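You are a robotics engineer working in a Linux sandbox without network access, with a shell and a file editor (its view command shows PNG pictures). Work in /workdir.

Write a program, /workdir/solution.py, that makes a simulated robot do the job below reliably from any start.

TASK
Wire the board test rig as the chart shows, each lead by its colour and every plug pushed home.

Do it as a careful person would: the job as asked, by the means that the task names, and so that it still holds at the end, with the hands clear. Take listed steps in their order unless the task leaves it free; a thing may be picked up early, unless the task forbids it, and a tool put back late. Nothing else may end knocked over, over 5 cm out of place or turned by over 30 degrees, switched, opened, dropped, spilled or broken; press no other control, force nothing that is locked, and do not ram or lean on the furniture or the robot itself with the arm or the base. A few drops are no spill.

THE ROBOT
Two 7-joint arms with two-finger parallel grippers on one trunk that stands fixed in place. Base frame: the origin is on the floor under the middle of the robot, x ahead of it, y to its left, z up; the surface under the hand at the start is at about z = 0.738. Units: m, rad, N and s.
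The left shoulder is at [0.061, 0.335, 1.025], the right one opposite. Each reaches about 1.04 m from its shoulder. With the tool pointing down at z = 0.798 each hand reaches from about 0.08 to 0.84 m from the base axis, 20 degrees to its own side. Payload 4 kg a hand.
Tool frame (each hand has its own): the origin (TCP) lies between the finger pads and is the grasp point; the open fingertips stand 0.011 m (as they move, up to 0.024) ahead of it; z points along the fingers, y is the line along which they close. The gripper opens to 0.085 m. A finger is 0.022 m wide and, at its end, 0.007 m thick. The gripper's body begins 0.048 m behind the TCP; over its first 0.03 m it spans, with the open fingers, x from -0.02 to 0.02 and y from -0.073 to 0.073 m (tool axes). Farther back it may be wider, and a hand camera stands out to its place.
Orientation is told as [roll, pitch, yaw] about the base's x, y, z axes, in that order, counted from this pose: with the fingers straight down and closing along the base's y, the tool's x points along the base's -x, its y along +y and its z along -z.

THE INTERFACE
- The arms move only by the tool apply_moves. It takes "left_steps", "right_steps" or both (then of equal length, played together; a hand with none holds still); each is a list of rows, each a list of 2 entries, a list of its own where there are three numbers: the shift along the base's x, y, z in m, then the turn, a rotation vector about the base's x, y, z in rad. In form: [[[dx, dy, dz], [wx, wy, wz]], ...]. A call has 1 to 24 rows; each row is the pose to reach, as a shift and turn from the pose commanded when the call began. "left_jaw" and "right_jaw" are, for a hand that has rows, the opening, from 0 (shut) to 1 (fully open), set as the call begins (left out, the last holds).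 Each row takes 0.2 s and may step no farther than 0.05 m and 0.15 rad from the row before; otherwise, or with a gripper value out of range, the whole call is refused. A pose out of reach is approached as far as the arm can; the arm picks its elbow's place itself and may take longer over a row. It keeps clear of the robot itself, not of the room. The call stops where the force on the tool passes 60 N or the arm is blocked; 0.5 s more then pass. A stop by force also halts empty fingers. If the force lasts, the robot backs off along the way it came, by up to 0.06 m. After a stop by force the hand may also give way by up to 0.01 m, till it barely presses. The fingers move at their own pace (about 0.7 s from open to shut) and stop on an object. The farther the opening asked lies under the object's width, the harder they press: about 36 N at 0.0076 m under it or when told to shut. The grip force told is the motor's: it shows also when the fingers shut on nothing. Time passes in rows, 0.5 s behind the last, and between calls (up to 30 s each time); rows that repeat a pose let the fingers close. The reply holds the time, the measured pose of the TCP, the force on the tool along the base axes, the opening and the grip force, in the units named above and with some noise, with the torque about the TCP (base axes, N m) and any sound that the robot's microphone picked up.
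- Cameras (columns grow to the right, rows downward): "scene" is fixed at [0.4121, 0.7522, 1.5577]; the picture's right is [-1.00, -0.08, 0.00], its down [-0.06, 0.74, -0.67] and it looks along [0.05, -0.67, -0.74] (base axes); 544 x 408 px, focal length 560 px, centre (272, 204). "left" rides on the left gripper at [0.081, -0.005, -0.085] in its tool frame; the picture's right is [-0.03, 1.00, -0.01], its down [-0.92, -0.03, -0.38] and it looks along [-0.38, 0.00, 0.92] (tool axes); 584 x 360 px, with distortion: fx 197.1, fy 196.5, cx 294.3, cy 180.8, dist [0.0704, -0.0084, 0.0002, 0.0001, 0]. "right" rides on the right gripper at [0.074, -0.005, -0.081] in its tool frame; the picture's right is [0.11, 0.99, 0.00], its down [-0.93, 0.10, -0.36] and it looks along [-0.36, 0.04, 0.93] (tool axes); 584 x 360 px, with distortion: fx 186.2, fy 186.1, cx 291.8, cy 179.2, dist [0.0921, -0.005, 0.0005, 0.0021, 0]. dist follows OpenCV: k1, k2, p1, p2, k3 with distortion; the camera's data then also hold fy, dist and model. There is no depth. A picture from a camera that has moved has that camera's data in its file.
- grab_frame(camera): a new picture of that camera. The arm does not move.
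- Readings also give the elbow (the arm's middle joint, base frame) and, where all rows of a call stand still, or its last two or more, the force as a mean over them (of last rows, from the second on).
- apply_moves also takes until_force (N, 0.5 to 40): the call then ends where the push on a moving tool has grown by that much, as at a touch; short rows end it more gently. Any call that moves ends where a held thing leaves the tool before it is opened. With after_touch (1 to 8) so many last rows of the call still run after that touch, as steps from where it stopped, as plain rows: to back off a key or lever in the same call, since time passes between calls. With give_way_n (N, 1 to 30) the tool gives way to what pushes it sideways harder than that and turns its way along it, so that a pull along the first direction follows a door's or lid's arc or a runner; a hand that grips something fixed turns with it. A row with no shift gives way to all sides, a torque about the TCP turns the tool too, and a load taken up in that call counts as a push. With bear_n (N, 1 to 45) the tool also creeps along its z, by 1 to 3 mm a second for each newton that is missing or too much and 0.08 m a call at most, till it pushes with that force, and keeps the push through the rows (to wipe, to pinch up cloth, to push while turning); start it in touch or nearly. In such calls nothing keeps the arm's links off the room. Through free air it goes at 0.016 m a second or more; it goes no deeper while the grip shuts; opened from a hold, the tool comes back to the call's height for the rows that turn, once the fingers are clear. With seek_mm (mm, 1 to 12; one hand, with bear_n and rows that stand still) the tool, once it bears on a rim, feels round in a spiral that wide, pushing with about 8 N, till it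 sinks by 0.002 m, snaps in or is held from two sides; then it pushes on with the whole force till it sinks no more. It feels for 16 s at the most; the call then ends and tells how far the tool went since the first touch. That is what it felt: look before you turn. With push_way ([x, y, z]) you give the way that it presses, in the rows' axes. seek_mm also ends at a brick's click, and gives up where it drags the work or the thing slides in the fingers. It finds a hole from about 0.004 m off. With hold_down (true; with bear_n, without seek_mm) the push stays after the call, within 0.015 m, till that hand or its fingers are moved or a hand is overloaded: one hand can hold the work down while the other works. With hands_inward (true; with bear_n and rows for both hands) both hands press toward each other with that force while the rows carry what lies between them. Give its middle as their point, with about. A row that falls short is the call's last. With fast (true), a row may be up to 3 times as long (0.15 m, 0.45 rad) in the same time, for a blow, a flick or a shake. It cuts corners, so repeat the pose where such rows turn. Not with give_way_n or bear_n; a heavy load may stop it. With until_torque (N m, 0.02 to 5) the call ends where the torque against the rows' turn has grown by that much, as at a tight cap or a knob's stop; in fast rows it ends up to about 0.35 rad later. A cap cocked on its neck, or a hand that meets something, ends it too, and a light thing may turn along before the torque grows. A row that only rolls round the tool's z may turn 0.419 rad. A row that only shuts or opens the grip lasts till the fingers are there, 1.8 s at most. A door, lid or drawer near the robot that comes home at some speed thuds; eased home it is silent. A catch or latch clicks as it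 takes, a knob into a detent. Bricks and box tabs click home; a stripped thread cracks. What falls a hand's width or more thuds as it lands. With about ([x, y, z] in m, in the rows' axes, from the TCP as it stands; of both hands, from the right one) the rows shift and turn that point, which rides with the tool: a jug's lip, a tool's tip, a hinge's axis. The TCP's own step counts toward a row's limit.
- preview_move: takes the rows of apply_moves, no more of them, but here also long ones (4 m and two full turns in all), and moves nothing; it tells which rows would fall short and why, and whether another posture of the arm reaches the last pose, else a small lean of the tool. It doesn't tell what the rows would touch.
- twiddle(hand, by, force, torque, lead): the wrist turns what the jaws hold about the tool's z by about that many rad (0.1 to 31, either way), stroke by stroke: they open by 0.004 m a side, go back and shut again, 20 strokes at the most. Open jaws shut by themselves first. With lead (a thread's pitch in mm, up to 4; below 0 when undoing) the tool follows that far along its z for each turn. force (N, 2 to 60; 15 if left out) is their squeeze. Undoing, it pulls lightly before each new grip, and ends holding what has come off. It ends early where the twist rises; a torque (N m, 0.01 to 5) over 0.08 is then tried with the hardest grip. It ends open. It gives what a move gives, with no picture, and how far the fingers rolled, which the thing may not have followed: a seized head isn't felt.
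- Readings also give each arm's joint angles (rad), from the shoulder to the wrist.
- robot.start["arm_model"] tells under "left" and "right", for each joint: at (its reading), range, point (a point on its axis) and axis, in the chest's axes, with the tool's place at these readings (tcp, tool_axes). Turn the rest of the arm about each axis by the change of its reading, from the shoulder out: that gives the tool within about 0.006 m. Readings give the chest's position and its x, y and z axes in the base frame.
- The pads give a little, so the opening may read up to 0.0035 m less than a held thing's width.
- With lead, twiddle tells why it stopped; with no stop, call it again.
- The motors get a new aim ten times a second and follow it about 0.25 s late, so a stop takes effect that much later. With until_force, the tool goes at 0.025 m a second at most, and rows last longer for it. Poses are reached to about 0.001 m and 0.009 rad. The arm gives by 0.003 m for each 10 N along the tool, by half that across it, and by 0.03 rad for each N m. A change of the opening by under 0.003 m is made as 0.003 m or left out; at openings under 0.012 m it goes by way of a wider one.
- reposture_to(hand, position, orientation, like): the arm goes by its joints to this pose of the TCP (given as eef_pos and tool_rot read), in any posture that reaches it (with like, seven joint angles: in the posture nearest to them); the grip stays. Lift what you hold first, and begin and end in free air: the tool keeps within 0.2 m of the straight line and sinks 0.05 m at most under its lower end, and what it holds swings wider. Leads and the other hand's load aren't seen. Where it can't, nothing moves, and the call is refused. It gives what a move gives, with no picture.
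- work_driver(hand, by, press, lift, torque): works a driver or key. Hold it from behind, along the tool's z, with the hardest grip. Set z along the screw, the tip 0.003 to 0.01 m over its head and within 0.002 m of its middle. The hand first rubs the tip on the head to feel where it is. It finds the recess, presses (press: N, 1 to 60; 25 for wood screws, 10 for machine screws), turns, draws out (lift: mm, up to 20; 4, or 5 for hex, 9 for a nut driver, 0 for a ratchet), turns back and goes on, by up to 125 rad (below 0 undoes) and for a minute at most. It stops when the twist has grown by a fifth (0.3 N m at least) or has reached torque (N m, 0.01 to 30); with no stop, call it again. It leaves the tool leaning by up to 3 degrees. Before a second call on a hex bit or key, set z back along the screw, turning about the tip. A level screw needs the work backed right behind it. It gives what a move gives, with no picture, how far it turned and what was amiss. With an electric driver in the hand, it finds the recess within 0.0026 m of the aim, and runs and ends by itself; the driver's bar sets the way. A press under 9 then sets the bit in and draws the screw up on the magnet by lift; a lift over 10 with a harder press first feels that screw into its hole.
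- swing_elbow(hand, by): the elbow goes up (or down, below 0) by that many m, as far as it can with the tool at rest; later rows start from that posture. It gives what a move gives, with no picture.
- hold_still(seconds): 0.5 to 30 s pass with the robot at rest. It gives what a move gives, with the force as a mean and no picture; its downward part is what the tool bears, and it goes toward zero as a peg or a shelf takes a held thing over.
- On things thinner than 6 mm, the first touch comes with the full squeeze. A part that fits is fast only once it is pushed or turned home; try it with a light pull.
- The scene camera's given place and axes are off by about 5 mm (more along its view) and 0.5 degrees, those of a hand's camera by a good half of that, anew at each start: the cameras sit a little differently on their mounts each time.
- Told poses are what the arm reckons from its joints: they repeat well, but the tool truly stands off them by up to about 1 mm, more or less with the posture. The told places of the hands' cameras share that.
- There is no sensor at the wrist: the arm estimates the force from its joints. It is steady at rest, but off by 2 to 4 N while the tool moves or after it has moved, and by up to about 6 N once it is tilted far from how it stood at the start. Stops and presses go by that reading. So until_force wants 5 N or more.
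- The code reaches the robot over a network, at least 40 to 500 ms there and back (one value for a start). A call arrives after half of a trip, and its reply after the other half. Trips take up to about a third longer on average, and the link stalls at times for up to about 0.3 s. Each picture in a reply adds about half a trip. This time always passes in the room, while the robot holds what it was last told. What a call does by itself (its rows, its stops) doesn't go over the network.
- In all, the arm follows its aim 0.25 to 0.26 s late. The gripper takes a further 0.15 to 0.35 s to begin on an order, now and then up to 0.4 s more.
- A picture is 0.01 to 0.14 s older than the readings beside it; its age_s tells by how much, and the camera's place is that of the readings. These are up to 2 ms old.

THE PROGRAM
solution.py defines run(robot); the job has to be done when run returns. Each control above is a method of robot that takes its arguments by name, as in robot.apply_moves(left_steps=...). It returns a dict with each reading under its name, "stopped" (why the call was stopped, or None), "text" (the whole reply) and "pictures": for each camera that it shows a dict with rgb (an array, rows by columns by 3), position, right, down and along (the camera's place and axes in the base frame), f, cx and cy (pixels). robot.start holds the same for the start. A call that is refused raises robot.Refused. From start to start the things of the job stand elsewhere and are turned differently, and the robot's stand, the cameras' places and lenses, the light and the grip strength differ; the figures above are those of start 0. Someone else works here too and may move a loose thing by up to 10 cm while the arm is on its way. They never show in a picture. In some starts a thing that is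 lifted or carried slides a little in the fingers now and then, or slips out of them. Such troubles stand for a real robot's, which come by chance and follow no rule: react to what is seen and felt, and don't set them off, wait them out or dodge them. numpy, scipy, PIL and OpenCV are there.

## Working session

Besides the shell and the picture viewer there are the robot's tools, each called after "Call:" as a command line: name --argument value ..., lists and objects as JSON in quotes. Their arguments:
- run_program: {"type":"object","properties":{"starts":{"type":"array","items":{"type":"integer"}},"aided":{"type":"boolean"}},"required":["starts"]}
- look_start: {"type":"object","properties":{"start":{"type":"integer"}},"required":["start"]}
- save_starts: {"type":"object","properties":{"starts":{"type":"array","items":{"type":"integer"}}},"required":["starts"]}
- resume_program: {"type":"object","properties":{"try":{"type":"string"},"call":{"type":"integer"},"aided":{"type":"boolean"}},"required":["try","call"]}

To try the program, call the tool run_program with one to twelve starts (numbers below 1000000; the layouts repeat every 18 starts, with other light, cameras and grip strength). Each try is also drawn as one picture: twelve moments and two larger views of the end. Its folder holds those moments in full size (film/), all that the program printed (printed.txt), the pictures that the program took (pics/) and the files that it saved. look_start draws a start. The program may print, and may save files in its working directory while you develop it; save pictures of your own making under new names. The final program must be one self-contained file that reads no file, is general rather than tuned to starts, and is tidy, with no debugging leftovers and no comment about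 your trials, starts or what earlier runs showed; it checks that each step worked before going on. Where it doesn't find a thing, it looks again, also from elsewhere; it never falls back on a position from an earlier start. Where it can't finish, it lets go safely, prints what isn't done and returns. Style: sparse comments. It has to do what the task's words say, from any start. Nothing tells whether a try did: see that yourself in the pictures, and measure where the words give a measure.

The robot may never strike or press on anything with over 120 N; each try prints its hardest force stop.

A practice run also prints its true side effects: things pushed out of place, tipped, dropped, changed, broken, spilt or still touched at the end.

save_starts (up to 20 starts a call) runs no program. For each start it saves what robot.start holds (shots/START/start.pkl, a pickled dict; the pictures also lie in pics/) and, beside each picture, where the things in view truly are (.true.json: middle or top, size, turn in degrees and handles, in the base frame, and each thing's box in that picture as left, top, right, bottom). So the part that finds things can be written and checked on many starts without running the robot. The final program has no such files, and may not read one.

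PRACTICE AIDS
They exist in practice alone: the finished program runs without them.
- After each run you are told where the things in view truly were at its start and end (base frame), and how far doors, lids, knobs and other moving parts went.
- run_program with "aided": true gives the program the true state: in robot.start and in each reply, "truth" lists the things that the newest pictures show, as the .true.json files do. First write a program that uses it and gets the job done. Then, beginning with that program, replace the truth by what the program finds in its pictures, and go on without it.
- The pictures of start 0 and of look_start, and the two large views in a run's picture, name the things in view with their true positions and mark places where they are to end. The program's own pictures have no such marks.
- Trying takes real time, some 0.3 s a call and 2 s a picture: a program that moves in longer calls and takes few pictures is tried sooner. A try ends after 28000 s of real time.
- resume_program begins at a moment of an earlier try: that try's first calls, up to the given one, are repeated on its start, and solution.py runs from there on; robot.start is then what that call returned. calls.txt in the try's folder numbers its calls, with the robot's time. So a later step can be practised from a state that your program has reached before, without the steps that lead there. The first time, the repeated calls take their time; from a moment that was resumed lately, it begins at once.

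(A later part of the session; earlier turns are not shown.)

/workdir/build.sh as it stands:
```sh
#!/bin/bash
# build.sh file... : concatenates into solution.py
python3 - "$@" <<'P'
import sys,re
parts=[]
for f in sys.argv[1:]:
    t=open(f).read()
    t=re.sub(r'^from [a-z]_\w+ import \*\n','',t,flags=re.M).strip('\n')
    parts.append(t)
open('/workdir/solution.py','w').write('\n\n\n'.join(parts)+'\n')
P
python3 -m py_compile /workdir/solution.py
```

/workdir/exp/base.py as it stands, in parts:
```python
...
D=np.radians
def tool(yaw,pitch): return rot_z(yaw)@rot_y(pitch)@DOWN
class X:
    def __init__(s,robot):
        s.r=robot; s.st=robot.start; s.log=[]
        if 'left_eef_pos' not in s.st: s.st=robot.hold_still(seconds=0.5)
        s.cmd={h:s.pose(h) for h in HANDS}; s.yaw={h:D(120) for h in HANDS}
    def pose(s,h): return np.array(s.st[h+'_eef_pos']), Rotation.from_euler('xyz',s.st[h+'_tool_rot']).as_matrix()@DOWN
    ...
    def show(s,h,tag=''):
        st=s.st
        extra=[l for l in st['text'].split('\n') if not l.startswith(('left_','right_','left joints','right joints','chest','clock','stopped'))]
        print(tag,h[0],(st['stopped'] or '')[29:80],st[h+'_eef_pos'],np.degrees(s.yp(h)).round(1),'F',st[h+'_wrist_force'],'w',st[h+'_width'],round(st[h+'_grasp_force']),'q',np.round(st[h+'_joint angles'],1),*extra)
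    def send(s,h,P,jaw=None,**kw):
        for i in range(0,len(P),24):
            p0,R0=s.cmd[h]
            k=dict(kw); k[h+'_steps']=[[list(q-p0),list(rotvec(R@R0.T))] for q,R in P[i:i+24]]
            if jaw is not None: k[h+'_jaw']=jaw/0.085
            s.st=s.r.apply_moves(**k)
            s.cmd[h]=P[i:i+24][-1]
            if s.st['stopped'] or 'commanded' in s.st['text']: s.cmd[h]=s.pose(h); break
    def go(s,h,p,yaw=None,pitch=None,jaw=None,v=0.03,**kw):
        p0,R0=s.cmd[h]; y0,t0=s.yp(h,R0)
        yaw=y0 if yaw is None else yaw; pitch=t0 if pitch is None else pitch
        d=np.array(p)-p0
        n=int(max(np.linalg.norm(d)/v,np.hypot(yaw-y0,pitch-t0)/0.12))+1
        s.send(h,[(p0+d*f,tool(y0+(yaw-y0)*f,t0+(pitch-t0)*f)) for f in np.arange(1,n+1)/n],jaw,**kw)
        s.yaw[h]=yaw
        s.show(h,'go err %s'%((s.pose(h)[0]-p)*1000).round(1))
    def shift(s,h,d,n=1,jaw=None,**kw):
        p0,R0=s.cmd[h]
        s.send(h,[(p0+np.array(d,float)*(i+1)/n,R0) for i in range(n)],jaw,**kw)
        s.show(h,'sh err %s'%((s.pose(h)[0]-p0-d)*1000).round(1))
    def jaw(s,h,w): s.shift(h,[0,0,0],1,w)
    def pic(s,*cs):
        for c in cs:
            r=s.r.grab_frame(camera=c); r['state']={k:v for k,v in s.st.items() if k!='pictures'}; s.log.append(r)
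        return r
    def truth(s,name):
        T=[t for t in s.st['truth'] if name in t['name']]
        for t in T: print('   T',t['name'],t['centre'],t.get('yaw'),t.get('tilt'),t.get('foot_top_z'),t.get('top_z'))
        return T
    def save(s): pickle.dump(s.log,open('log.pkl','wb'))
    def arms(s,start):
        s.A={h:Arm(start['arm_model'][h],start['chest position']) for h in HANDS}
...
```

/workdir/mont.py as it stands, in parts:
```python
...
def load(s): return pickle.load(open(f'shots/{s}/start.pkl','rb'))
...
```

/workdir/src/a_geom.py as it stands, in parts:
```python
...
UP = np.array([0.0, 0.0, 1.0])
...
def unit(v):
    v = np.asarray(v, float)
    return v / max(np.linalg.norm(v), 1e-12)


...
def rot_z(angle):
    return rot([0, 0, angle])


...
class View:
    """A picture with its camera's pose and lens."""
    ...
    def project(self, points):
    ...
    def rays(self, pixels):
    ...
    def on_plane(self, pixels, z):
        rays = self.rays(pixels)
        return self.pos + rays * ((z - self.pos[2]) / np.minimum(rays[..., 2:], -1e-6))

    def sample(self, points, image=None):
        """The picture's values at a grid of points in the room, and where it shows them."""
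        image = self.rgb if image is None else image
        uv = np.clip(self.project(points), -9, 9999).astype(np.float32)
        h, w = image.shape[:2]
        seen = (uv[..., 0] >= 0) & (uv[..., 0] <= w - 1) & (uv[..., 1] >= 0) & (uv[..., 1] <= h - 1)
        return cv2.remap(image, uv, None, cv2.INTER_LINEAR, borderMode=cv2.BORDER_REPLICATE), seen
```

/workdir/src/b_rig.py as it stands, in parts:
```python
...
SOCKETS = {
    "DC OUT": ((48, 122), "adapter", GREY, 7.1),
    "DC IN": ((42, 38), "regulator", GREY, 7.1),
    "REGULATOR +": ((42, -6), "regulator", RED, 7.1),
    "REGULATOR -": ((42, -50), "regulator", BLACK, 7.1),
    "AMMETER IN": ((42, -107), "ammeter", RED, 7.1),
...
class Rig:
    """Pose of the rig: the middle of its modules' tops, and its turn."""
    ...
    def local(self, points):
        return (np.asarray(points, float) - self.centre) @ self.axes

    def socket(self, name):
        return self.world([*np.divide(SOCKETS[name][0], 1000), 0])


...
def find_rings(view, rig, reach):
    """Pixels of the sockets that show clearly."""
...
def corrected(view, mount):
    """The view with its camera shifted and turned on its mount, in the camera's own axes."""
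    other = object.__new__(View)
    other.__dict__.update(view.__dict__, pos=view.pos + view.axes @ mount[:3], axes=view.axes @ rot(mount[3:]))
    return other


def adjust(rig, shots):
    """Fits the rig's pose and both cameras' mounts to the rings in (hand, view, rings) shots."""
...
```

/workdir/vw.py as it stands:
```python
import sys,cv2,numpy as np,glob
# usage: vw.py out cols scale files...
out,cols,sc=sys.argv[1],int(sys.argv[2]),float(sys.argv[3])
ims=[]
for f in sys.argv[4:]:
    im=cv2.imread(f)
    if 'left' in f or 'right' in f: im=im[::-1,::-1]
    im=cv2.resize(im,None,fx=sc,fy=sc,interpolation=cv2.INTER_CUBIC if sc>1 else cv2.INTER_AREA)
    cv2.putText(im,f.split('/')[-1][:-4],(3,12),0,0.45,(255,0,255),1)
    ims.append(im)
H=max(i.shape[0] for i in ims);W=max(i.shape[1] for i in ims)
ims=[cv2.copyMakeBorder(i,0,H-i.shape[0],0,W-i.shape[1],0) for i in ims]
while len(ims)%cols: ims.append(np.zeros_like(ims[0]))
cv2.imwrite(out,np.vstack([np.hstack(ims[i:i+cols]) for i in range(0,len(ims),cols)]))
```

```bash
cd /workdir; head -5 runs/009_start0/printed.txt | cut -c1-60; python3 vw.py tmp/a.png 3 1.1 $(ls runs/009_start0/pics/*.png | tail -3); cat > t5.py <<'E'
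import sys; sys.path.insert(0,'src')
from b_rig import *
import pickle,time
np.set_printoptions(precision=2,suppress=True,linewidth=200)
L=pickle.load(open('runs/009_start0/log.pkl','rb'))
V=[(list(l['pictures'])[0],View(list(l['pictures'].values())[0])) for l in L[:8]]
rig=Rig(0.536,-0.001,0.788,np.radians(-6.2))
shots=[(h,v,find_rings(v,rig,0.007)) for h,v in V]
t=time.time()
rig,m,play=adjust(rig,shots); print(time.time()-t)
print(rig.centre*1000,np.degrees(rig.yaw),{h:a*1000 for h,a in m.items()}); print(play*1000)
res={}
for (h,v,r),p in zip(shots,play):
    c=corrected(v,m[h]+p)
    for n,uv in r.items(): res.setdefault(n,[]).append((rig.local(c.on_plane(uv,rig.top))[:2]*1000-SOCKETS[n][0]))
for n,r in res.items(): print(n,len(r),np.median(r,0),np.std(r,0))
pickle.dump(([*rig.centre,rig.yaw],m),open('cal0.pkl','wb'))
E
python3 t5.py
```

```text
rep 3.2s sim 4.0 dq 1.2 qerr 0.01 err [-0.4  0.2 -0.2] l  [0
rep 8.6s sim 11.7 dq 2.8 qerr 0.00 err [ 0.3 -0.2  0.1] r  [
rep 2.1s sim 3.1 dq 0.6 qerr 0.02 err [-0.1  0.3  0.5] r  [0
rep 4.6s sim 6.5 dq 1.8 qerr 0.04 err [-0.5  0.1 -0.1] r  [0
rep 2.8s sim 4.1 dq 0.9 qerr 0.01 err [-0.4 -0.   0.6] r  [0
0.5652687549591064
[534.28   1.99 788.21] -6.041834722113518 {'left': array([ 0.74, -4.04, -2.85, -2.17,  2.48, -0.39]), 'right': array([ 3.88,  0.28,  1.89, -3.07,  4.08,  0.54])}
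[[ 0.02  0.11 -0.05 -0.14 -0.16  0.07]
 [-0.12 -0.    0.17 -0.28  0.08 -0.05]
 [ 0.04 -0.02 -0.07  0.25  0.04  0.11]
 [ 0.09 -0.08 -0.03  0.09  0.14 -0.11]
 [ 0.1   0.1  -0.03 -0.21  0.05 -0.19]
 [-0.07 -0.15 -0.1  -0.02 -0.01 -0.28]
 [ 0.13  0.    0.15  0.15  0.25  0.97]
 [-0.17  0.01 -0.04  0.02 -0.22 -0.41]]
DC OUT 7 [-0.06  0.01] [0.09 0.13]
DC IN 7 [-0.08 -0.08] [0.08 0.1 ]
REGULATOR + 6 [-0.1  -0.11] [0.06 0.05]
REGULATOR - 6 [-0.11 -0.05] [0.07 0.06]
AMMETER IN 6 [-0.03 -0.04] [0.04 0.05]
AMMETER OUT 6 [-0.03 -0.06] [0.04 0.09]
FLASHER USB 7 [-0.05  0.07] [0.09 0.04]
JIG USB 6 [-0.02  0.08] [0.03 0.07]
BAT - 7 [-0.   -0.03] [0.1  0.03]
BAT + 6 [ 0.02 -0.05] [0.03 0.03]
TEST - 7 [0.08 0.01] [0.08 0.06]
TEST + 7 [ 0.04 -0.02] [0.06 0.09]
VOLTMETER - 5 [ 0.04 -0.01] [0.03 0.02]
VOLTMETER + 6 [0.04 0.05] [0.05 0.02]
```

View /workdir/tmp/a.png

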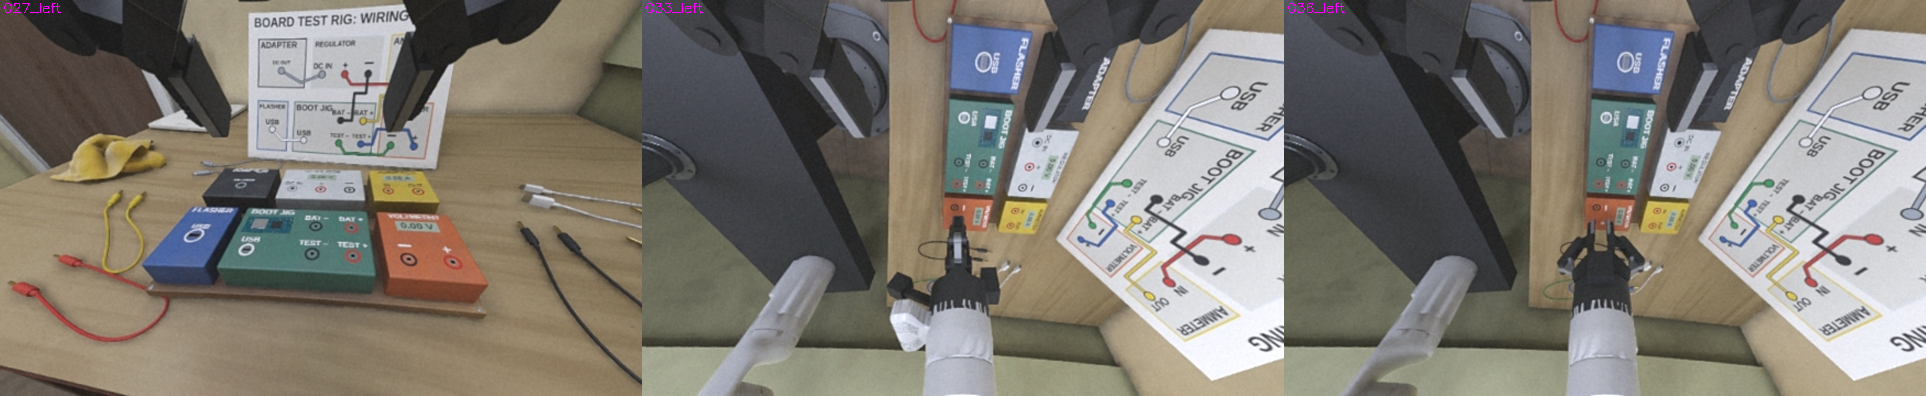

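```bash
cd /workdir
sed -i "s/'chest','clock','stopped')/'chest','clock','stopped','hardest','stops so')/" exp/base.py
cat > exp/e1.py <<'E'
RIG=Rig(0.53428,0.00199,0.7882,D(-6.04))
def run(robot):
    x=X(robot); x.arms(robot.start); h='right'
    x.go('left',[0.48,0.05,1.1],D(90),D(-40)); x.pic('left')
    x.go('left',[0.70,0.26,0.80],D(0),D(0)); x.pic('left')
    x.go('left',[0.5,0.3,0.95],D(60),D(0))
    x.go(h,[0.4,-0.3,1.0],D(90),D(70)); x.pic(h)
    x.go(h,[0.4,-0.3,0.85],D(90),D(70)); x.pic(h)
    x.go(h,[0.6,-0.32,0.8],D(90),D(20));x.go(h,[0.6,-0.32,0.775],D(90),D(20)); x.pic(h)
    x.go(h,[0.6,-0.37,0.775],D(90),D(45));  x.pic(h)
    x.go(h,[0.55,-0.35,0.79],D(166),D(35));  x.pic(h)
    c=np.array([0.517,-0.289,0.7428]); yaw=D(166); a=-rot_z(yaw)[:,0]
    g=c-a*0.009; th=D(45); R=tool(yaw,th)
    corner=R@np.array([-0.011,0,0.0237])
    p=g-corner; p[2]=0.738-corner[2]
    x.go(h,p+UP*0.02,yaw,th,jaw=0.025)
    x.go(h,p+UP*0.0007,yaw,th,v=0.005)
    x.jaw(h,0)
    P,R=x.pose(h); tip=R.T@(c+a*0.0215-P); tip[1]=0; print('tip',tip)
    x.shift(h,[0,0,0.12],6)
    x.truth('black ban')
    x.go(h,[0.47,-0.2,0.9],D(60),th-D(90))
    x.truth('black ban')
    R=tool(D(60),th-D(90)); S=RIG.socket('REGULATOR -'); print(S)
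    x.go(h,S+UP*0.06-R@tip)
    x.go(h,S+UP*0.005-R@tip,v=0.015)
    x.go('left',[0.46,0.06,0.84],D(150),D(55))
    x.truth('black')
    x.pic('right','left')
    x.save()
E
./build.sh src/[a-c]_*.py exp/base.py exp/e1.py
```

```text
(no output)
```

Call:
run_program --starts '[0]' --aided true

```text
start 0: the program ran to its end; ended at 52 s after 26 calls; force stops 0; side effects: rig black lead a is still touched; picture: runs/010_start0/film.png
truly, at the start (base frame, m): grey test lead middle [0.74, 0.143, 0.74]; grey barrel plug middle [0.714, 0.243, 0.743], turned 8.0 degrees; grey barrel plug middle [0.756, 0.246, 0.743], turned -24.0 degrees; red test lead middle [0.442, 0.235, 0.74]; red banana plug middle [0.465, 0.342, 0.743], turned -21.0 degrees; red banana plug middle [0.503, 0.327, 0.743], turned 159.0 degrees; yellow test lead middle [0.542, 0.289, 0.74]; yellow banana plug middle [0.638, 0.359, 0.743], turned 102.0 degrees; yellow banana plug middle [0.631, 0.317, 0.742], turned -90.0 degrees; black test lead middle [0.407, -0.288, 0.74]; black banana plug middle [0.517, -0.289, 0.743], turned -104.0 degrees; black banana plug middle [0.506, -0.328, 0.743], turned 76.0 degrees; blue test lead middle [0.412, -0.465, 0.744]; blue banana plug middle [0.486, -0.409, 0.743], turned -60.0 degrees; blue banana plug middle [0.541, -0.472, 0.743], turned 140.0 degrees; green test lead middle [0.319, -0.481, 0.74]
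truly, at the end (base frame, m): grey test lead middle [0.74, 0.143, 0.74]; grey barrel plug middle [0.714, 0.243, 0.743], turned 8.0 degrees; grey barrel plug middle [0.756, 0.246, 0.743], turned -24.0 degrees; yellow test lead middle [0.542, 0.289, 0.74]; yellow banana plug middle [0.638, 0.359, 0.743], turned 102.0 degrees; yellow banana plug middle [0.631, 0.317, 0.742], turned -90.0 degrees; black test lead middle [0.546, -0.054, 0.788]; black banana plug middle [0.571, -0.053, 0.815], turned 60.0 degrees; blue test lead middle [0.412, -0.465, 0.744]; blue banana plug middle [0.486, -0.409, 0.743], turned -60.0 degrees; green test lead middle [0.319, -0.481, 0.74]; green banana plug middle [0.413, -0.412, 0.743], turned -84.0 degrees; green banana plug middle [0.428, -0.494, 0.742], turned 111.0 degrees; white test lead middle [0.547, -0.451, 0.741]; white slim plug middle [0.614, -0.369, 0.744], turned 145.0 degrees; board test rig middle [0.534, 0.002, 0.763], turned -96.0 degrees
51 0 q [ 1.3  0.9  0.9  1.8  0.4  1.4 -2.2]
go err [ 0.1 -0.5 -0.1] r  [0.4001, -0.3005, 0.8499] [89.9 70.1] F [-2.6, 2.5, 1.3] w 0.0851 0 q [ 1.2  1.2  0.8  1.8  0.3  1.2 -2.3]
go err [ 0.1  0.7 -0.4] r  [0.6001, -0.3193, 0.7996] [90.1 19.9] F [-1.3, -0.2, -0.3] w 0.0851 0 q [ 0.5  0.9  0.5  1.5 -0.   0.9 -1.7]
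go err [ 0.5 -0.7  0.1] r  [0.6005, -0.3207, 0.7751] [90.1 19.9] F [-0.7, 1.5, 0.3] w 0.0851 0 q [ 0.5  0.9  0.5  1.5 -0.   0.9 -1.7]
go err [0.7 0.4 1.2] r  [0.6007, -0.3696, 0.7762] [89.9 44.7] F [-0.8, 2.5, 0.5] w 0.0851 0 q [ 0.7  1.1  0.7  1.4  0.1  1.  -1.9]
go err [-0.3  0.5  0.2] r  [0.5497, -0.3495, 0.7902] [165.8  35. ] F [-1.8, -0.3, 2.0] w 0.0851 0 q [ 0.7  0.9  1.   2.3  0.8 -0.6 -1.3]
go err [-0.2  0.2  0.1] r  [0.4994, -0.2845, 0.7826] [165.9  44.8] F [-3.1, 1.3, 2.7] w 0.0252 0 q [ 0.9  1.   0.8  2.5  0.  -0.8 -0.9]
go err [ 0.3 -0.  -0. ] r  [0.4999, -0.2847, 0.7632] [165.9  44.7] F [-2.2, 0.6, 3.4] w 0.0252 0 q [ 0.9  1.   0.7  2.5  0.  -0.8 -0.9]
sh err [ 0.2 -0.2 -0.2] r  [0.4998, -0.2849, 0.763] [165.8  45.1] F [-2.5, 0.4, 2.0] w 0.0095 36 q [ 0.9  1.1  0.7  2.5  0.  -0.8 -0.9]
tip [0.0134 0.     0.042 ]
sh err [0.5 0.2 0.9] r  [0.5001, -0.2845, 0.8841] [166.  45.] F [-2.5, 1.0, 1.1] w 0.0095 36 q [ 1.   0.5  0.7  2.5 -0.3 -0.4 -0.3]
   T black banana plug [0.517, -0.289, 0.864] 167.0 90 [0.859, 0.869] None
   T black banana plug [0.505, -0.332, 0.743] 78.0 89 [0.735, 0.75] None
go err [0.5 0.  0. ] r  [0.4705, -0.2, 0.9] [ 59.8 -44.9] F [-1.5, -1.5, 1.3] w 0.0095 36 q [ 0.5  0.6  0.9  2.3 -1.5  1.2 -0.6]
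   T black banana plug [0.481, -0.183, 0.882] 60.0 0 [0.86, 0.903] None
   T black banana plug [0.501, -0.325, 0.743] 8.0 80 [0.733, 0.753] None
[ 0.5708 -0.0522  0.7882]
go err [ 0.2  0.8 -0.7] r  [0.5609, -0.0689, 0.8866] [ 60.1 -44.8] F [-0.9, -1.1, 1.0] w 0.0095 35 q [ 0.7  0.7  0.8  2.  -1.7  1.1 -0.9]
go err [-0.1 -0.6  0.1] r  [0.5606, -0.0703, 0.8324] [ 60.1 -44.9] F [-1.0, -1.1, 1.1] w 0.0095 36 q [ 0.7  0.8  0.8  2.  -1.9  1.1 -0.8]
go err [ 7.6 28.3  7.1] l  [0.4676, 0.0883, 0.8471] [140.5  50.9] F [0.1, 3.1, 1.1] w 0.0851 0 q [-0.4  1.4 -1.5  2.5 -0.7 -1.4  1.6] left hand out of reach, approached as far as the arm can: row 15 (row 15: joint 4 at its end (1 is at the shoulder); short by 0.011 m and 0.087 rad)
   T black test lead [0.546, -0.054, 0.788] None None None 0.865
   T black banana plug [0.571, -0.053, 0.815] 60.0 1 [0.793, 0.836] None
   T black banana plug [0.519, -0.2, 0.745] -4.0 76 [0.733, 0.756] None
```

```bash
cd /workdir; python3 vw.py tmp/a.png 3 1 $(ls runs/010_start0/pics/*.png | tail -9)
```

```text
(no output)
```

View /workdir/tmp/a.png

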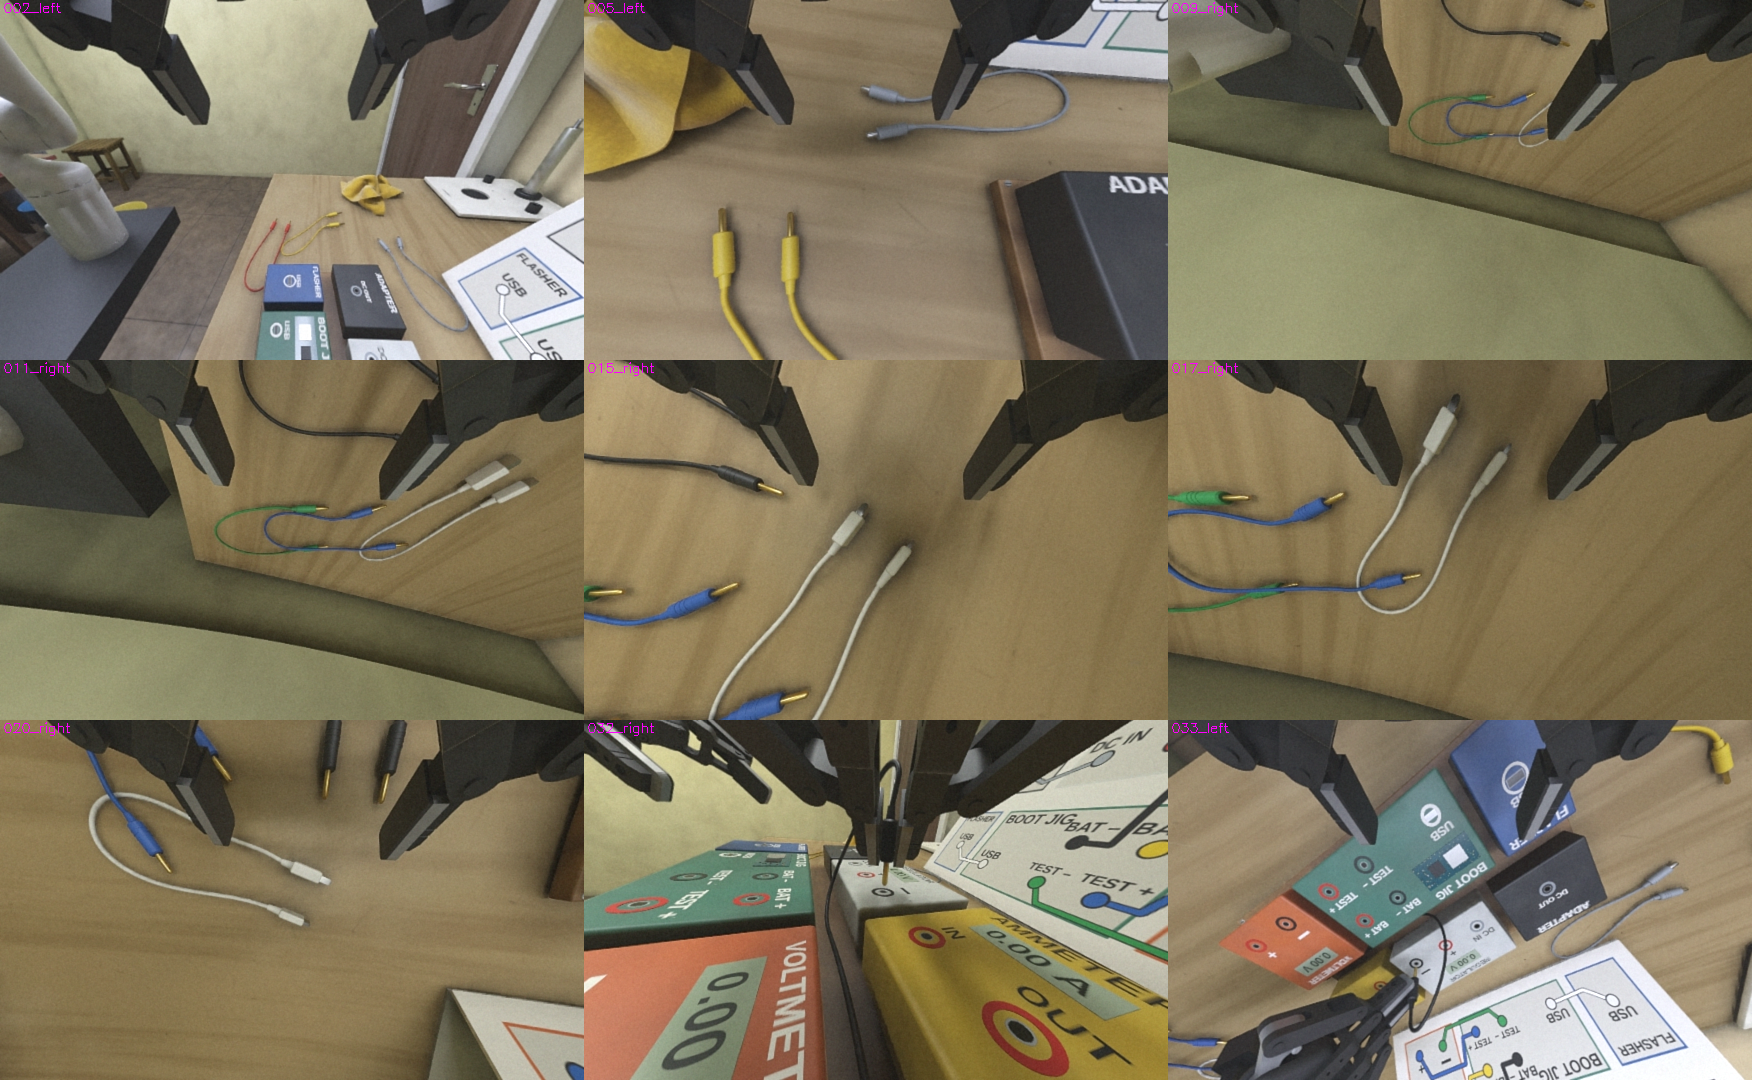

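```bash
cd /workdir; python3 - <<'E'
import pickle
L=pickle.load(open('runs/010_start0/log.pkl','rb'))
seen={}
for l in L:
    for t in l['truth']:
        if 'white' in t['name'] or not('lead' in t['name'] or 'plug' in t['name']): seen[t['name']]=t
for t in seen.values(): print(t)
E
cat > exp/e2.py <<'E'
def run(robot):
    x=X(robot); h='right'
    for i in range(16):
        x.shift(h,[0,0,-0.003],2)
        t=[t for t in x.st['truth'] if 'black ban' in t['name']][0]; print('      ',t['centre'],t['tilt'])
        if x.st['right_wrist_force'][2]>32: break
    x.pic('right','left')
    x.go(h,x.pose(h)[0],v=0.005)
    x.jaw(h,0.025)
    x.truth('black ban')
    x.shift(h,[-0.015,-0.03,0.08],4)
    x.truth('black')
    x.pic('right','left','scene')
    x.save()
E
./build.sh src/[a-c]_*.py exp/base.py exp/e2.py
```

```text
(no output)
```

Call:
resume_program --try "010_start0" --call 26 --aided true

```text
start 0: the program ran to its end; ended at 77 s after 22 calls; force stops 0; side effects: none; picture: runs/011_start0/film.png
truly, at the start (base frame, m): grey test lead middle [0.74, 0.143, 0.74]; grey barrel plug middle [0.714, 0.243, 0.743], turned 8.0 degrees; grey barrel plug middle [0.756, 0.246, 0.743], turned -24.0 degrees; red test lead middle [0.442, 0.235, 0.74]; red banana plug middle [0.465, 0.342, 0.743], turned -21.0 degrees; red banana plug middle [0.503, 0.327, 0.743], turned 159.0 degrees; yellow test lead middle [0.542, 0.289, 0.74]; yellow banana plug middle [0.638, 0.359, 0.743], turned 102.0 degrees; yellow banana plug middle [0.631, 0.317, 0.742], turned -90.0 degrees; black test lead middle [0.407, -0.288, 0.74]; black banana plug middle [0.517, -0.289, 0.743], turned -104.0 degrees; black banana plug middle [0.506, -0.328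, 0.743], turned 76.0 degrees; blue test lead middle [0.412, -0.465, 0.744]; blue banana plug middle [0.486, -0.409, 0.743], turned -60.0 degrees; blue banana plug middle [0.541, -0.472, 0.743], turned 140.0 degrees; green test lead middle [0.319, -0.481, 0.74]
truly, at the end (base frame, m): grey test lead middle [0.74, 0.143, 0.74]; grey barrel plug middle [0.714, 0.243, 0.743], turned 8.0 degrees; grey barrel plug middle [0.756, 0.246, 0.743], turned -24.0 degrees; red test lead middle [0.442, 0.235, 0.74]; red banana plug middle [0.465, 0.342, 0.743], turned -21.0 degrees; yellow test lead middle [0.542, 0.289, 0.74]; yellow banana plug middle [0.638, 0.359, 0.743], turned 102.0 degrees; yellow banana plug middle [0.631, 0.317, 0.742], turned -90.0 degrees; black test lead middle [0.546, -0.052, 0.783]; black banana plug middle [0.571, -0.052, 0.796], turned 58.0 degrees; blue test lead middle [0.412, -0.465, 0.744]; blue banana plug middle [0.486, -0.409, 0.743], turned -60.0 degrees; blue banana plug middle [0.541, -0.472, 0.743], turned 140.0 degrees; green test lead middle [0.319, -0.481, 0.74]; green banana plug middle [0.413, -0.412, 0.743], turned -84.0 degrees; green banana plug middle [0.428, -0.494, 0.742], turned 111.0 degrees
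-0.7]
       [0.571, -0.052, 0.805] 1
sh err [-0.2  0.4  3.7] r  [0.5606, -0.0697, 0.8212] [ 60.2 -45.2] F [-4.2, -2.4, 9.1] w 0.0095 36 q [ 0.7  0.9  0.8  2.1 -1.9  1.1 -0.7]
       [0.571, -0.052, 0.803] 1
sh err [-0.1  0.5  3.3] r  [0.5607, -0.0696, 0.8178] [ 60.2 -45.2] F [-3.7, -0.9, 7.8] w 0.0095 36 q [ 0.7  0.9  0.8  2.1 -1.9  1.1 -0.7]
       [0.571, -0.052, 0.8] 1
sh err [-0.1  0.4  4.8] r  [0.5607, -0.0697, 0.8163] [ 60.2 -45.3] F [-4.4, -1.4, 9.9] w 0.0095 36 q [ 0.7  0.9  0.8  2.1 -1.9  1.1 -0.7]
       [0.571, -0.052, 0.798] 1
sh err [-0.3  0.3  6.9] r  [0.5605, -0.0698, 0.8154] [ 60.3 -45.5] F [-5.5, -2.5, 12.8] w 0.0095 36 q [ 0.7  0.9  0.8  2.1 -1.9  1.1 -0.7]
       [0.571, -0.052, 0.798] 1
sh err [0.1 0.8 9.5] r  [0.5609, -0.0693, 0.815] [ 60.2 -46. ] F [-7.2, -3.2, 17.0] w 0.0095 36 q [ 0.7  0.9  0.8  2.1 -1.9  1.1 -0.7]
       [0.571, -0.052, 0.797] 2
sh err [ 0.1  0.7 12.3] r  [0.5609, -0.0694, 0.8148] [ 60.3 -46.1] F [-8.9, -4.1, 20.9] w 0.0095 36 q [ 0.7  0.9  0.8  2.1 -1.9  1.1 -0.7]
       [0.571, -0.052, 0.797] 2
sh err [ 0.1  0.7 15.1] r  [0.5609, -0.0694, 0.8146] [ 60.3 -46.5] F [-10.9, -5.2, 25.8] w 0.0095 36 q [ 0.7  0.9  0.7  2.1 -2.   1.1 -0.7]
       [0.571, -0.052, 0.797] 2
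sh err [ 0.2  0.6 17. ] r  [0.561, -0.0695, 0.8135] [ 60.3 -46.9] F [-11.6, -6.2, 29.3] w 0.0101 36 q [ 0.7  0.9  0.7  2.1 -2.   1.2 -0.7]
       [0.571, -0.052, 0.797] 2
sh err [ 0.7  1.1 18.5] r  [0.5615, -0.069, 0.812] [ 60.4 -46.7] F [-7.2, -3.8, 30.0] w 0.0101 36 q [ 0.7  0.9  0.7  2.1 -2.   1.2 -0.7]
       [0.571, -0.052, 0.797] 2
sh err [ 1.2  1.6 21.8] r  [0.562, -0.0685, 0.8123] [ 60.4 -47.1] F [-8.6, -2.1, 35.0] w 0.0101 36 q [ 0.7  0.9  0.7  2.1 -2.   1.2 -0.7]
       [0.571, -0.052, 0.796] 2
go err [0.1 0.9 0.4] r  [0.5621, -0.0676, 0.8127] [ 60.1 -45.5] F [-1.1, 1.6, 3.7] w 0.0101 36 q [ 0.7  0.9  0.8  2.  -1.9  1.1 -0.7]
sh err [ 0.6 -1.1  0.2] r  [0.5626, -0.0696, 0.8125] [ 60.  -45.1] F [-1.2, -1.2, 3.0] w 0.0245 0 q [ 0.7  0.9  0.8  2.  -1.9  1.1 -0.7]
   T black banana plug [0.571, -0.052, 0.796] 58.0 2 [0.774, 0.818] None
   T black banana plug [0.519, -0.2, 0.744] -3.0 76 [0.733, 0.756] None
sh err [-0.4 -0.1 -0.7] r  [0.5466, -0.0986, 0.8916] [ 60.1 -45. ] F [-0.7, -0.4, 0.8] w 0.0248 0 q [ 0.7  0.7  0.8  2.1 -1.7  1.1 -0.8]
   T black test lead [0.546, -0.052, 0.783] None None None 0.847
   T black banana plug [0.571, -0.052, 0.796] 58.0 2 [0.774, 0.818] None
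   T black banana plug [0.519, -0.2, 0.744] -3.0 76 [0.733, 0.756] None
```

```bash
cd /workdir; head -22 runs/011_start0/printed.txt | sed 's/q \[[^]]*\]//' | paste - - | cut -c1-220; python3 vw.py tmp/a.png 3 1 $(ls runs/011_start0/pics/*.png | tail -3)
```

```text
sh err [0.2 0.4 0.1] r  [0.561, -0.0697, 0.8296] [ 60.1 -44.9] F [-1.0, -1.9, 1.8] w 0.0095 36 	       [0.571, -0.052, 0.812] 1
sh err [0.2 0.7 0.4] r  [0.561, -0.0694, 0.8269] [ 60.1 -44.9] F [-1.1, -0.8, 2.1] w 0.0095 36 	       [0.571, -0.052, 0.809] 1
sh err [-0.1  0.5 -0.3] r  [0.5607, -0.0696, 0.8232] [ 60.1 -44.9] F [-2.7, -1.7, 3.6] w 0.0095 36 	       [0.571, -0.052, 0.805] 1
sh err [-0.1  0.5  2.2] r  [0.5607, -0.0696, 0.8227] [ 60.1 -45. ] F [-3.7, -2.1, 5.2] w 0.0095 36 	       [0.571, -0.052, 0.805] 1
sh err [-0.2  0.4  3.7] r  [0.5606, -0.0697, 0.8212] [ 60.2 -45.2] F [-4.2, -2.4, 9.1] w 0.0095 36 	       [0.571, -0.052, 0.803] 1
sh err [-0.1  0.5  3.3] r  [0.5607, -0.0696, 0.8178] [ 60.2 -45.2] F [-3.7, -0.9, 7.8] w 0.0095 36 	       [0.571, -0.052, 0.8] 1
sh err [-0.1  0.4  4.8] r  [0.5607, -0.0697, 0.8163] [ 60.2 -45.3] F [-4.4, -1.4, 9.9] w 0.0095 36 	       [0.571, -0.052, 0.798] 1
sh err [-0.3  0.3  6.9] r  [0.5605, -0.0698, 0.8154] [ 60.3 -45.5] F [-5.5, -2.5, 12.8] w 0.0095 36 	       [0.571, -0.052, 0.798] 1
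sh err [0.1 0.8 9.5] r  [0.5609, -0.0693, 0.815] [ 60.2 -46. ] F [-7.2, -3.2, 17.0] w 0.0095 36 	       [0.571, -0.052, 0.797] 2
sh err [ 0.1  0.7 12.3] r  [0.5609, -0.0694, 0.8148] [ 60.3 -46.1] F [-8.9, -4.1, 20.9] w 0.0095 36 	       [0.571, -0.052, 0.797] 2
sh err [ 0.1  0.7 15.1] r  [0.5609, -0.0694, 0.8146] [ 60.3 -46.5] F [-10.9, -5.2, 25.8] w 0.0095 36 	       [0.571, -0.052, 0.797] 2
```

View /workdir/tmp/a.png

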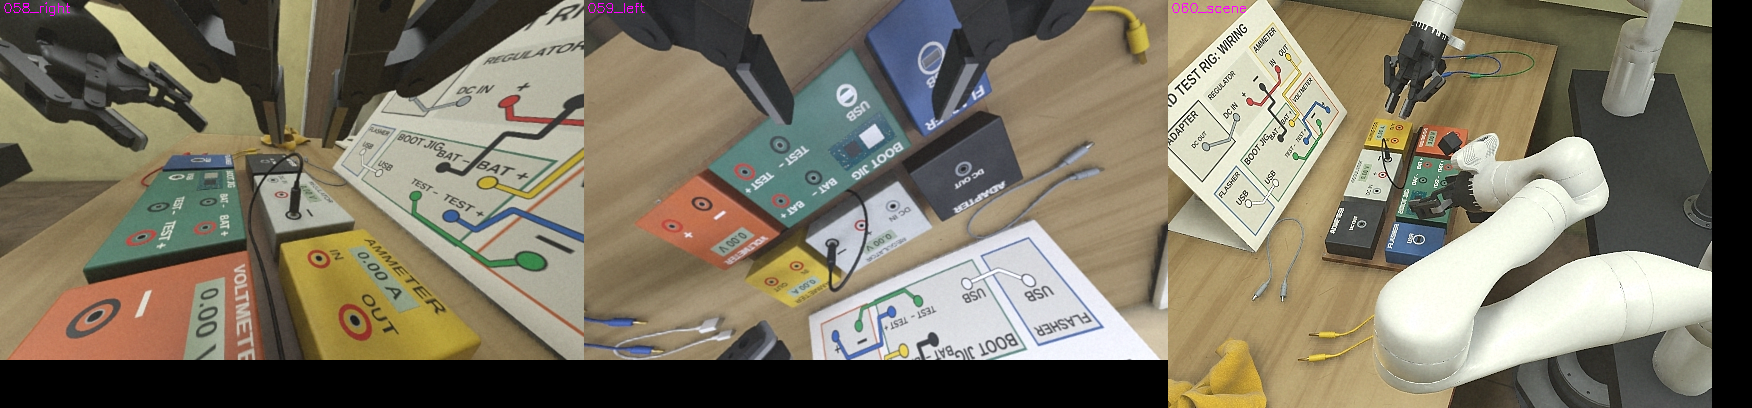

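```bash
cd /workdir; cat > dev.py <<'E'
import sys; sys.path.insert(0,'/workdir/src')
from c_arm import *
import pickle,time
np.set_printoptions(precision=4,suppress=True,linewidth=200)
D=np.radians
rp,M0=pickle.load(open('/workdir/cal0.pkl','rb')); RIG0=Rig(*rp)
def views(run):
    L=pickle.load(open(f'/workdir/runs/{run}/log.pkl','rb'))
    out=[]
    for l in L:
        (c,p),=l['pictures'].items()
        v=View(p); v=corrected(v,M0[c]) if c in M0 else v; v.l=l; out.append(v)
    return out
def patch(v,c,ex,ey,hx,hy,res=0.0002,tick=0.005):
    a=np.arange(-hx,hx,res); b=np.arange(-hy,hy,res)
    P=np.array(c)+a[None,:,None]*np.array(ex)+b[:,None,None]*np.array(ey)
    im=v.sample(P)[0][...,::-1].copy()
    for k in range(-int(hx/tick),int(hx/tick)+1):
        X=int((k*tick+hx)/res); cv2.line(im,(X,0),(X,8),(255,0,255)); cv2.putText(im,str(round(k*tick*1000)),(X-8,20),0,0.3,(255,255,255))
    for k in range(-int(hy/tick),int(hy/tick)+1):
        Y=int((k*tick+hy)/res); cv2.line(im,(0,Y),(8 if k else 16,Y),(255,0,255))
    return im
def grid(ims,cols,out='/workdir/tmp/a.png'):
    H=max(i.shape[0] for i in ims);W=max(i.shape[1] for i in ims)
    ims=[cv2.copyMakeBorder(i,0,H-i.shape[0]+2,0,W-i.shape[1]+2,0) for i in ims]
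    while len(ims)%cols: ims.append(np.zeros_like(ims[0]))
    cv2.imwrite(out,np.vstack([np.hstack(ims[i:i+cols]) for i in range(0,len(ims),cols)]))
def tri(obs):
    r=least_squares(lambda p:np.concatenate([v.project(p)-uv for v,uv in obs]),obs[0][0].pos+obs[0][0].rays(obs[0][1])*0.3)
    return r.x,np.abs(r.fun).max().round(1)
E
cat > t6.py <<'E'
from dev import *
V=views('010_start0'); W=views('011_start0')
def top(v,c,h): a=rot_z(D(h))[:,0]; return patch(v,c,a,np.cross(a,UP),0.04,0.015)
ims=[top(V[1],[0.631,0.317,0.743],0),top(V[1],[0.714,0.243,0.743],98),top(V[5],[0.579,-0.35,0.746],65),top(V[5],[0.614,-0.369,0.744],55),top(V[4],[0.579,-0.35,0.754],65),top(V[4],[0.614,-0.369,0.750],55)]
a=rot_z(D(65))[:,0]; ims.append(patch(V[3],[0.579,-0.35,0.746],a,-UP,0.04,0.015))
a=rot_z(D(55))[:,0]; ims.append(patch(V[3],[0.614,-0.369,0.744],a,-UP,0.04,0.015))
S=RIG0.socket('REGULATOR -')
for v in (V[7],W[0],W[2],W[3]):
    ims.append(patch(v,S+UP*0.02,-UP,unit(np.cross(UP,S-v.pos)),0.04,0.015))
grid(ims,4)
def px(i,X,Y): return np.array([583-(X-584*(i%3)),359-(Y-360*(i//3))])
print('table corner',V[2].on_plane(px(2,1390,152),0.738),V[3].on_plane(px(3,196,559),0.738),V[2].on_plane(px(2,1660,221),0.738),V[3].on_plane(px(3,535,640),0.738))
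print('left corner',V[0].on_plane(px(0,275,174),0.738),V[0].on_plane(px(0,202,359),0.738))
for z in (0.9,0.95,1.0,1.05):
  pass
n=[]
for i,pp in ((2,[(1170,143),(1700,268)]),(3,[(0,605),(583,712)])):
    r=V[i].rays([px(i,*p) for p in pp]); n.append((unit(np.cross(*r)),V[i].pos))
d=unit(np.cross(n[0][0],n[1][0]))
print('panel edge',np.linalg.solve([n[0][0],n[1][0],[1,0,0]],[n[0][0]@n[0][1],n[1][0]@n[1][1],0.25]),d)
E
python3 t6.py
```

```text
table corner [ 0.1927 -0.5761  0.738 ] [ 0.1937 -0.5752  0.738 ] [ 0.9617 -0.7476  0.738 ] [ 0.961  -0.7492  0.738 ]
left corner [0.4777 0.6302 0.738 ] [0.3553 0.0776 0.738 ]
panel edge [ 0.25   -0.5783  0.8628] [-0.9711  0.2387  0.0098]
```

View /workdir/tmp/a.png

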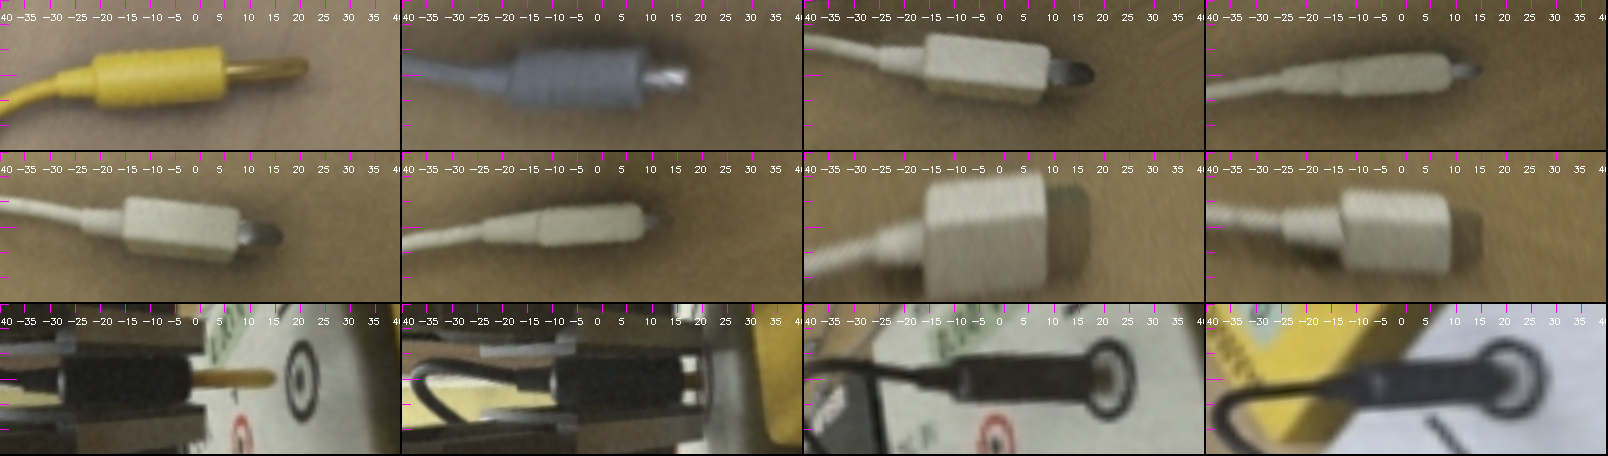

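```bash
cd /workdir
grep -n "" runs/010_start0/calls.txt | sed -n 15,21p
sed -i "s/,'q',np.round(st\[h+'_joint angles'\],1),/,'T',st[h+'_wrist_torque'],/; s/s.st=s.r.apply_moves(\*\*k)/s.st=s.r.apply_moves(**k); s.hist.append((P[i:i+24][-1],s.st))/; s/s.log=\[\]/s.log=[]; s.hist=[]/; s/pickle.dump(s.log,open('log.pkl','wb'))/pickle.dump(s.log,open('log.pkl','wb')); pickle.dump(s.hist,open('hist.pkl','wb'))/" exp/base.py
cat > exp/e2.py <<'E'
RIG=Rig(0.53428,0.00199,0.7882,D(-6.04))
def run(robot):
    x=X(robot); h='right'
    c=np.array([0.517,-0.289,0.7428]); yaw=D(166); a=-rot_z(yaw)[:,0]
    g=c-a*0.0145; th=D(45); R=tool(yaw,th)
    corner=R@np.array([-0.011,0,0.0237])
    p=g-corner; p[2]=0.738-corner[2]
    x.go(h,p+UP*0.02,yaw,th,jaw=0.025)
    x.go(h,p+UP*0.0007,yaw,th,v=0.005)
    x.jaw(h,0)
    P,R=x.pose(h); tip=R.T@(c+a*0.0215-P); tip[1]=0; print('tip',tip)
    x.shift(h,[0,0,0.12],6)
    x.go(h,[0.47,-0.2,0.9],D(60),th-D(90))
    R=tool(D(60),th-D(90)); S=RIG.socket('REGULATOR -'); print(S)
    x.go(h,S+UP*0.06-R@tip)
    x.go(h,S+UP*0.005-R@tip,v=0.015)
    x.truth('black ban')
    x.shift(h,[0,0,-0.012],4)
    x.truth('black ban')
    for f in (10,15,20,28):
        x.shift(h,[0,0,0],10,bear_n=f,push_way=[0,0,-1],give_way_n=2)
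        x.truth('black ban')
    x.pic('right')
    x.save()
E
./build.sh src/[a-c]_*.py exp/base.py exp/e2.py
```

```text
15:15 29.5 s apply_moves
16:16 29.9 s grab_frame
17:17 32.3 s apply_moves
18:18 34.0 s apply_moves
19:19 35.5 s apply_moves
20:20 37.6 s apply_moves
21:21 42.7 s apply_moves
```

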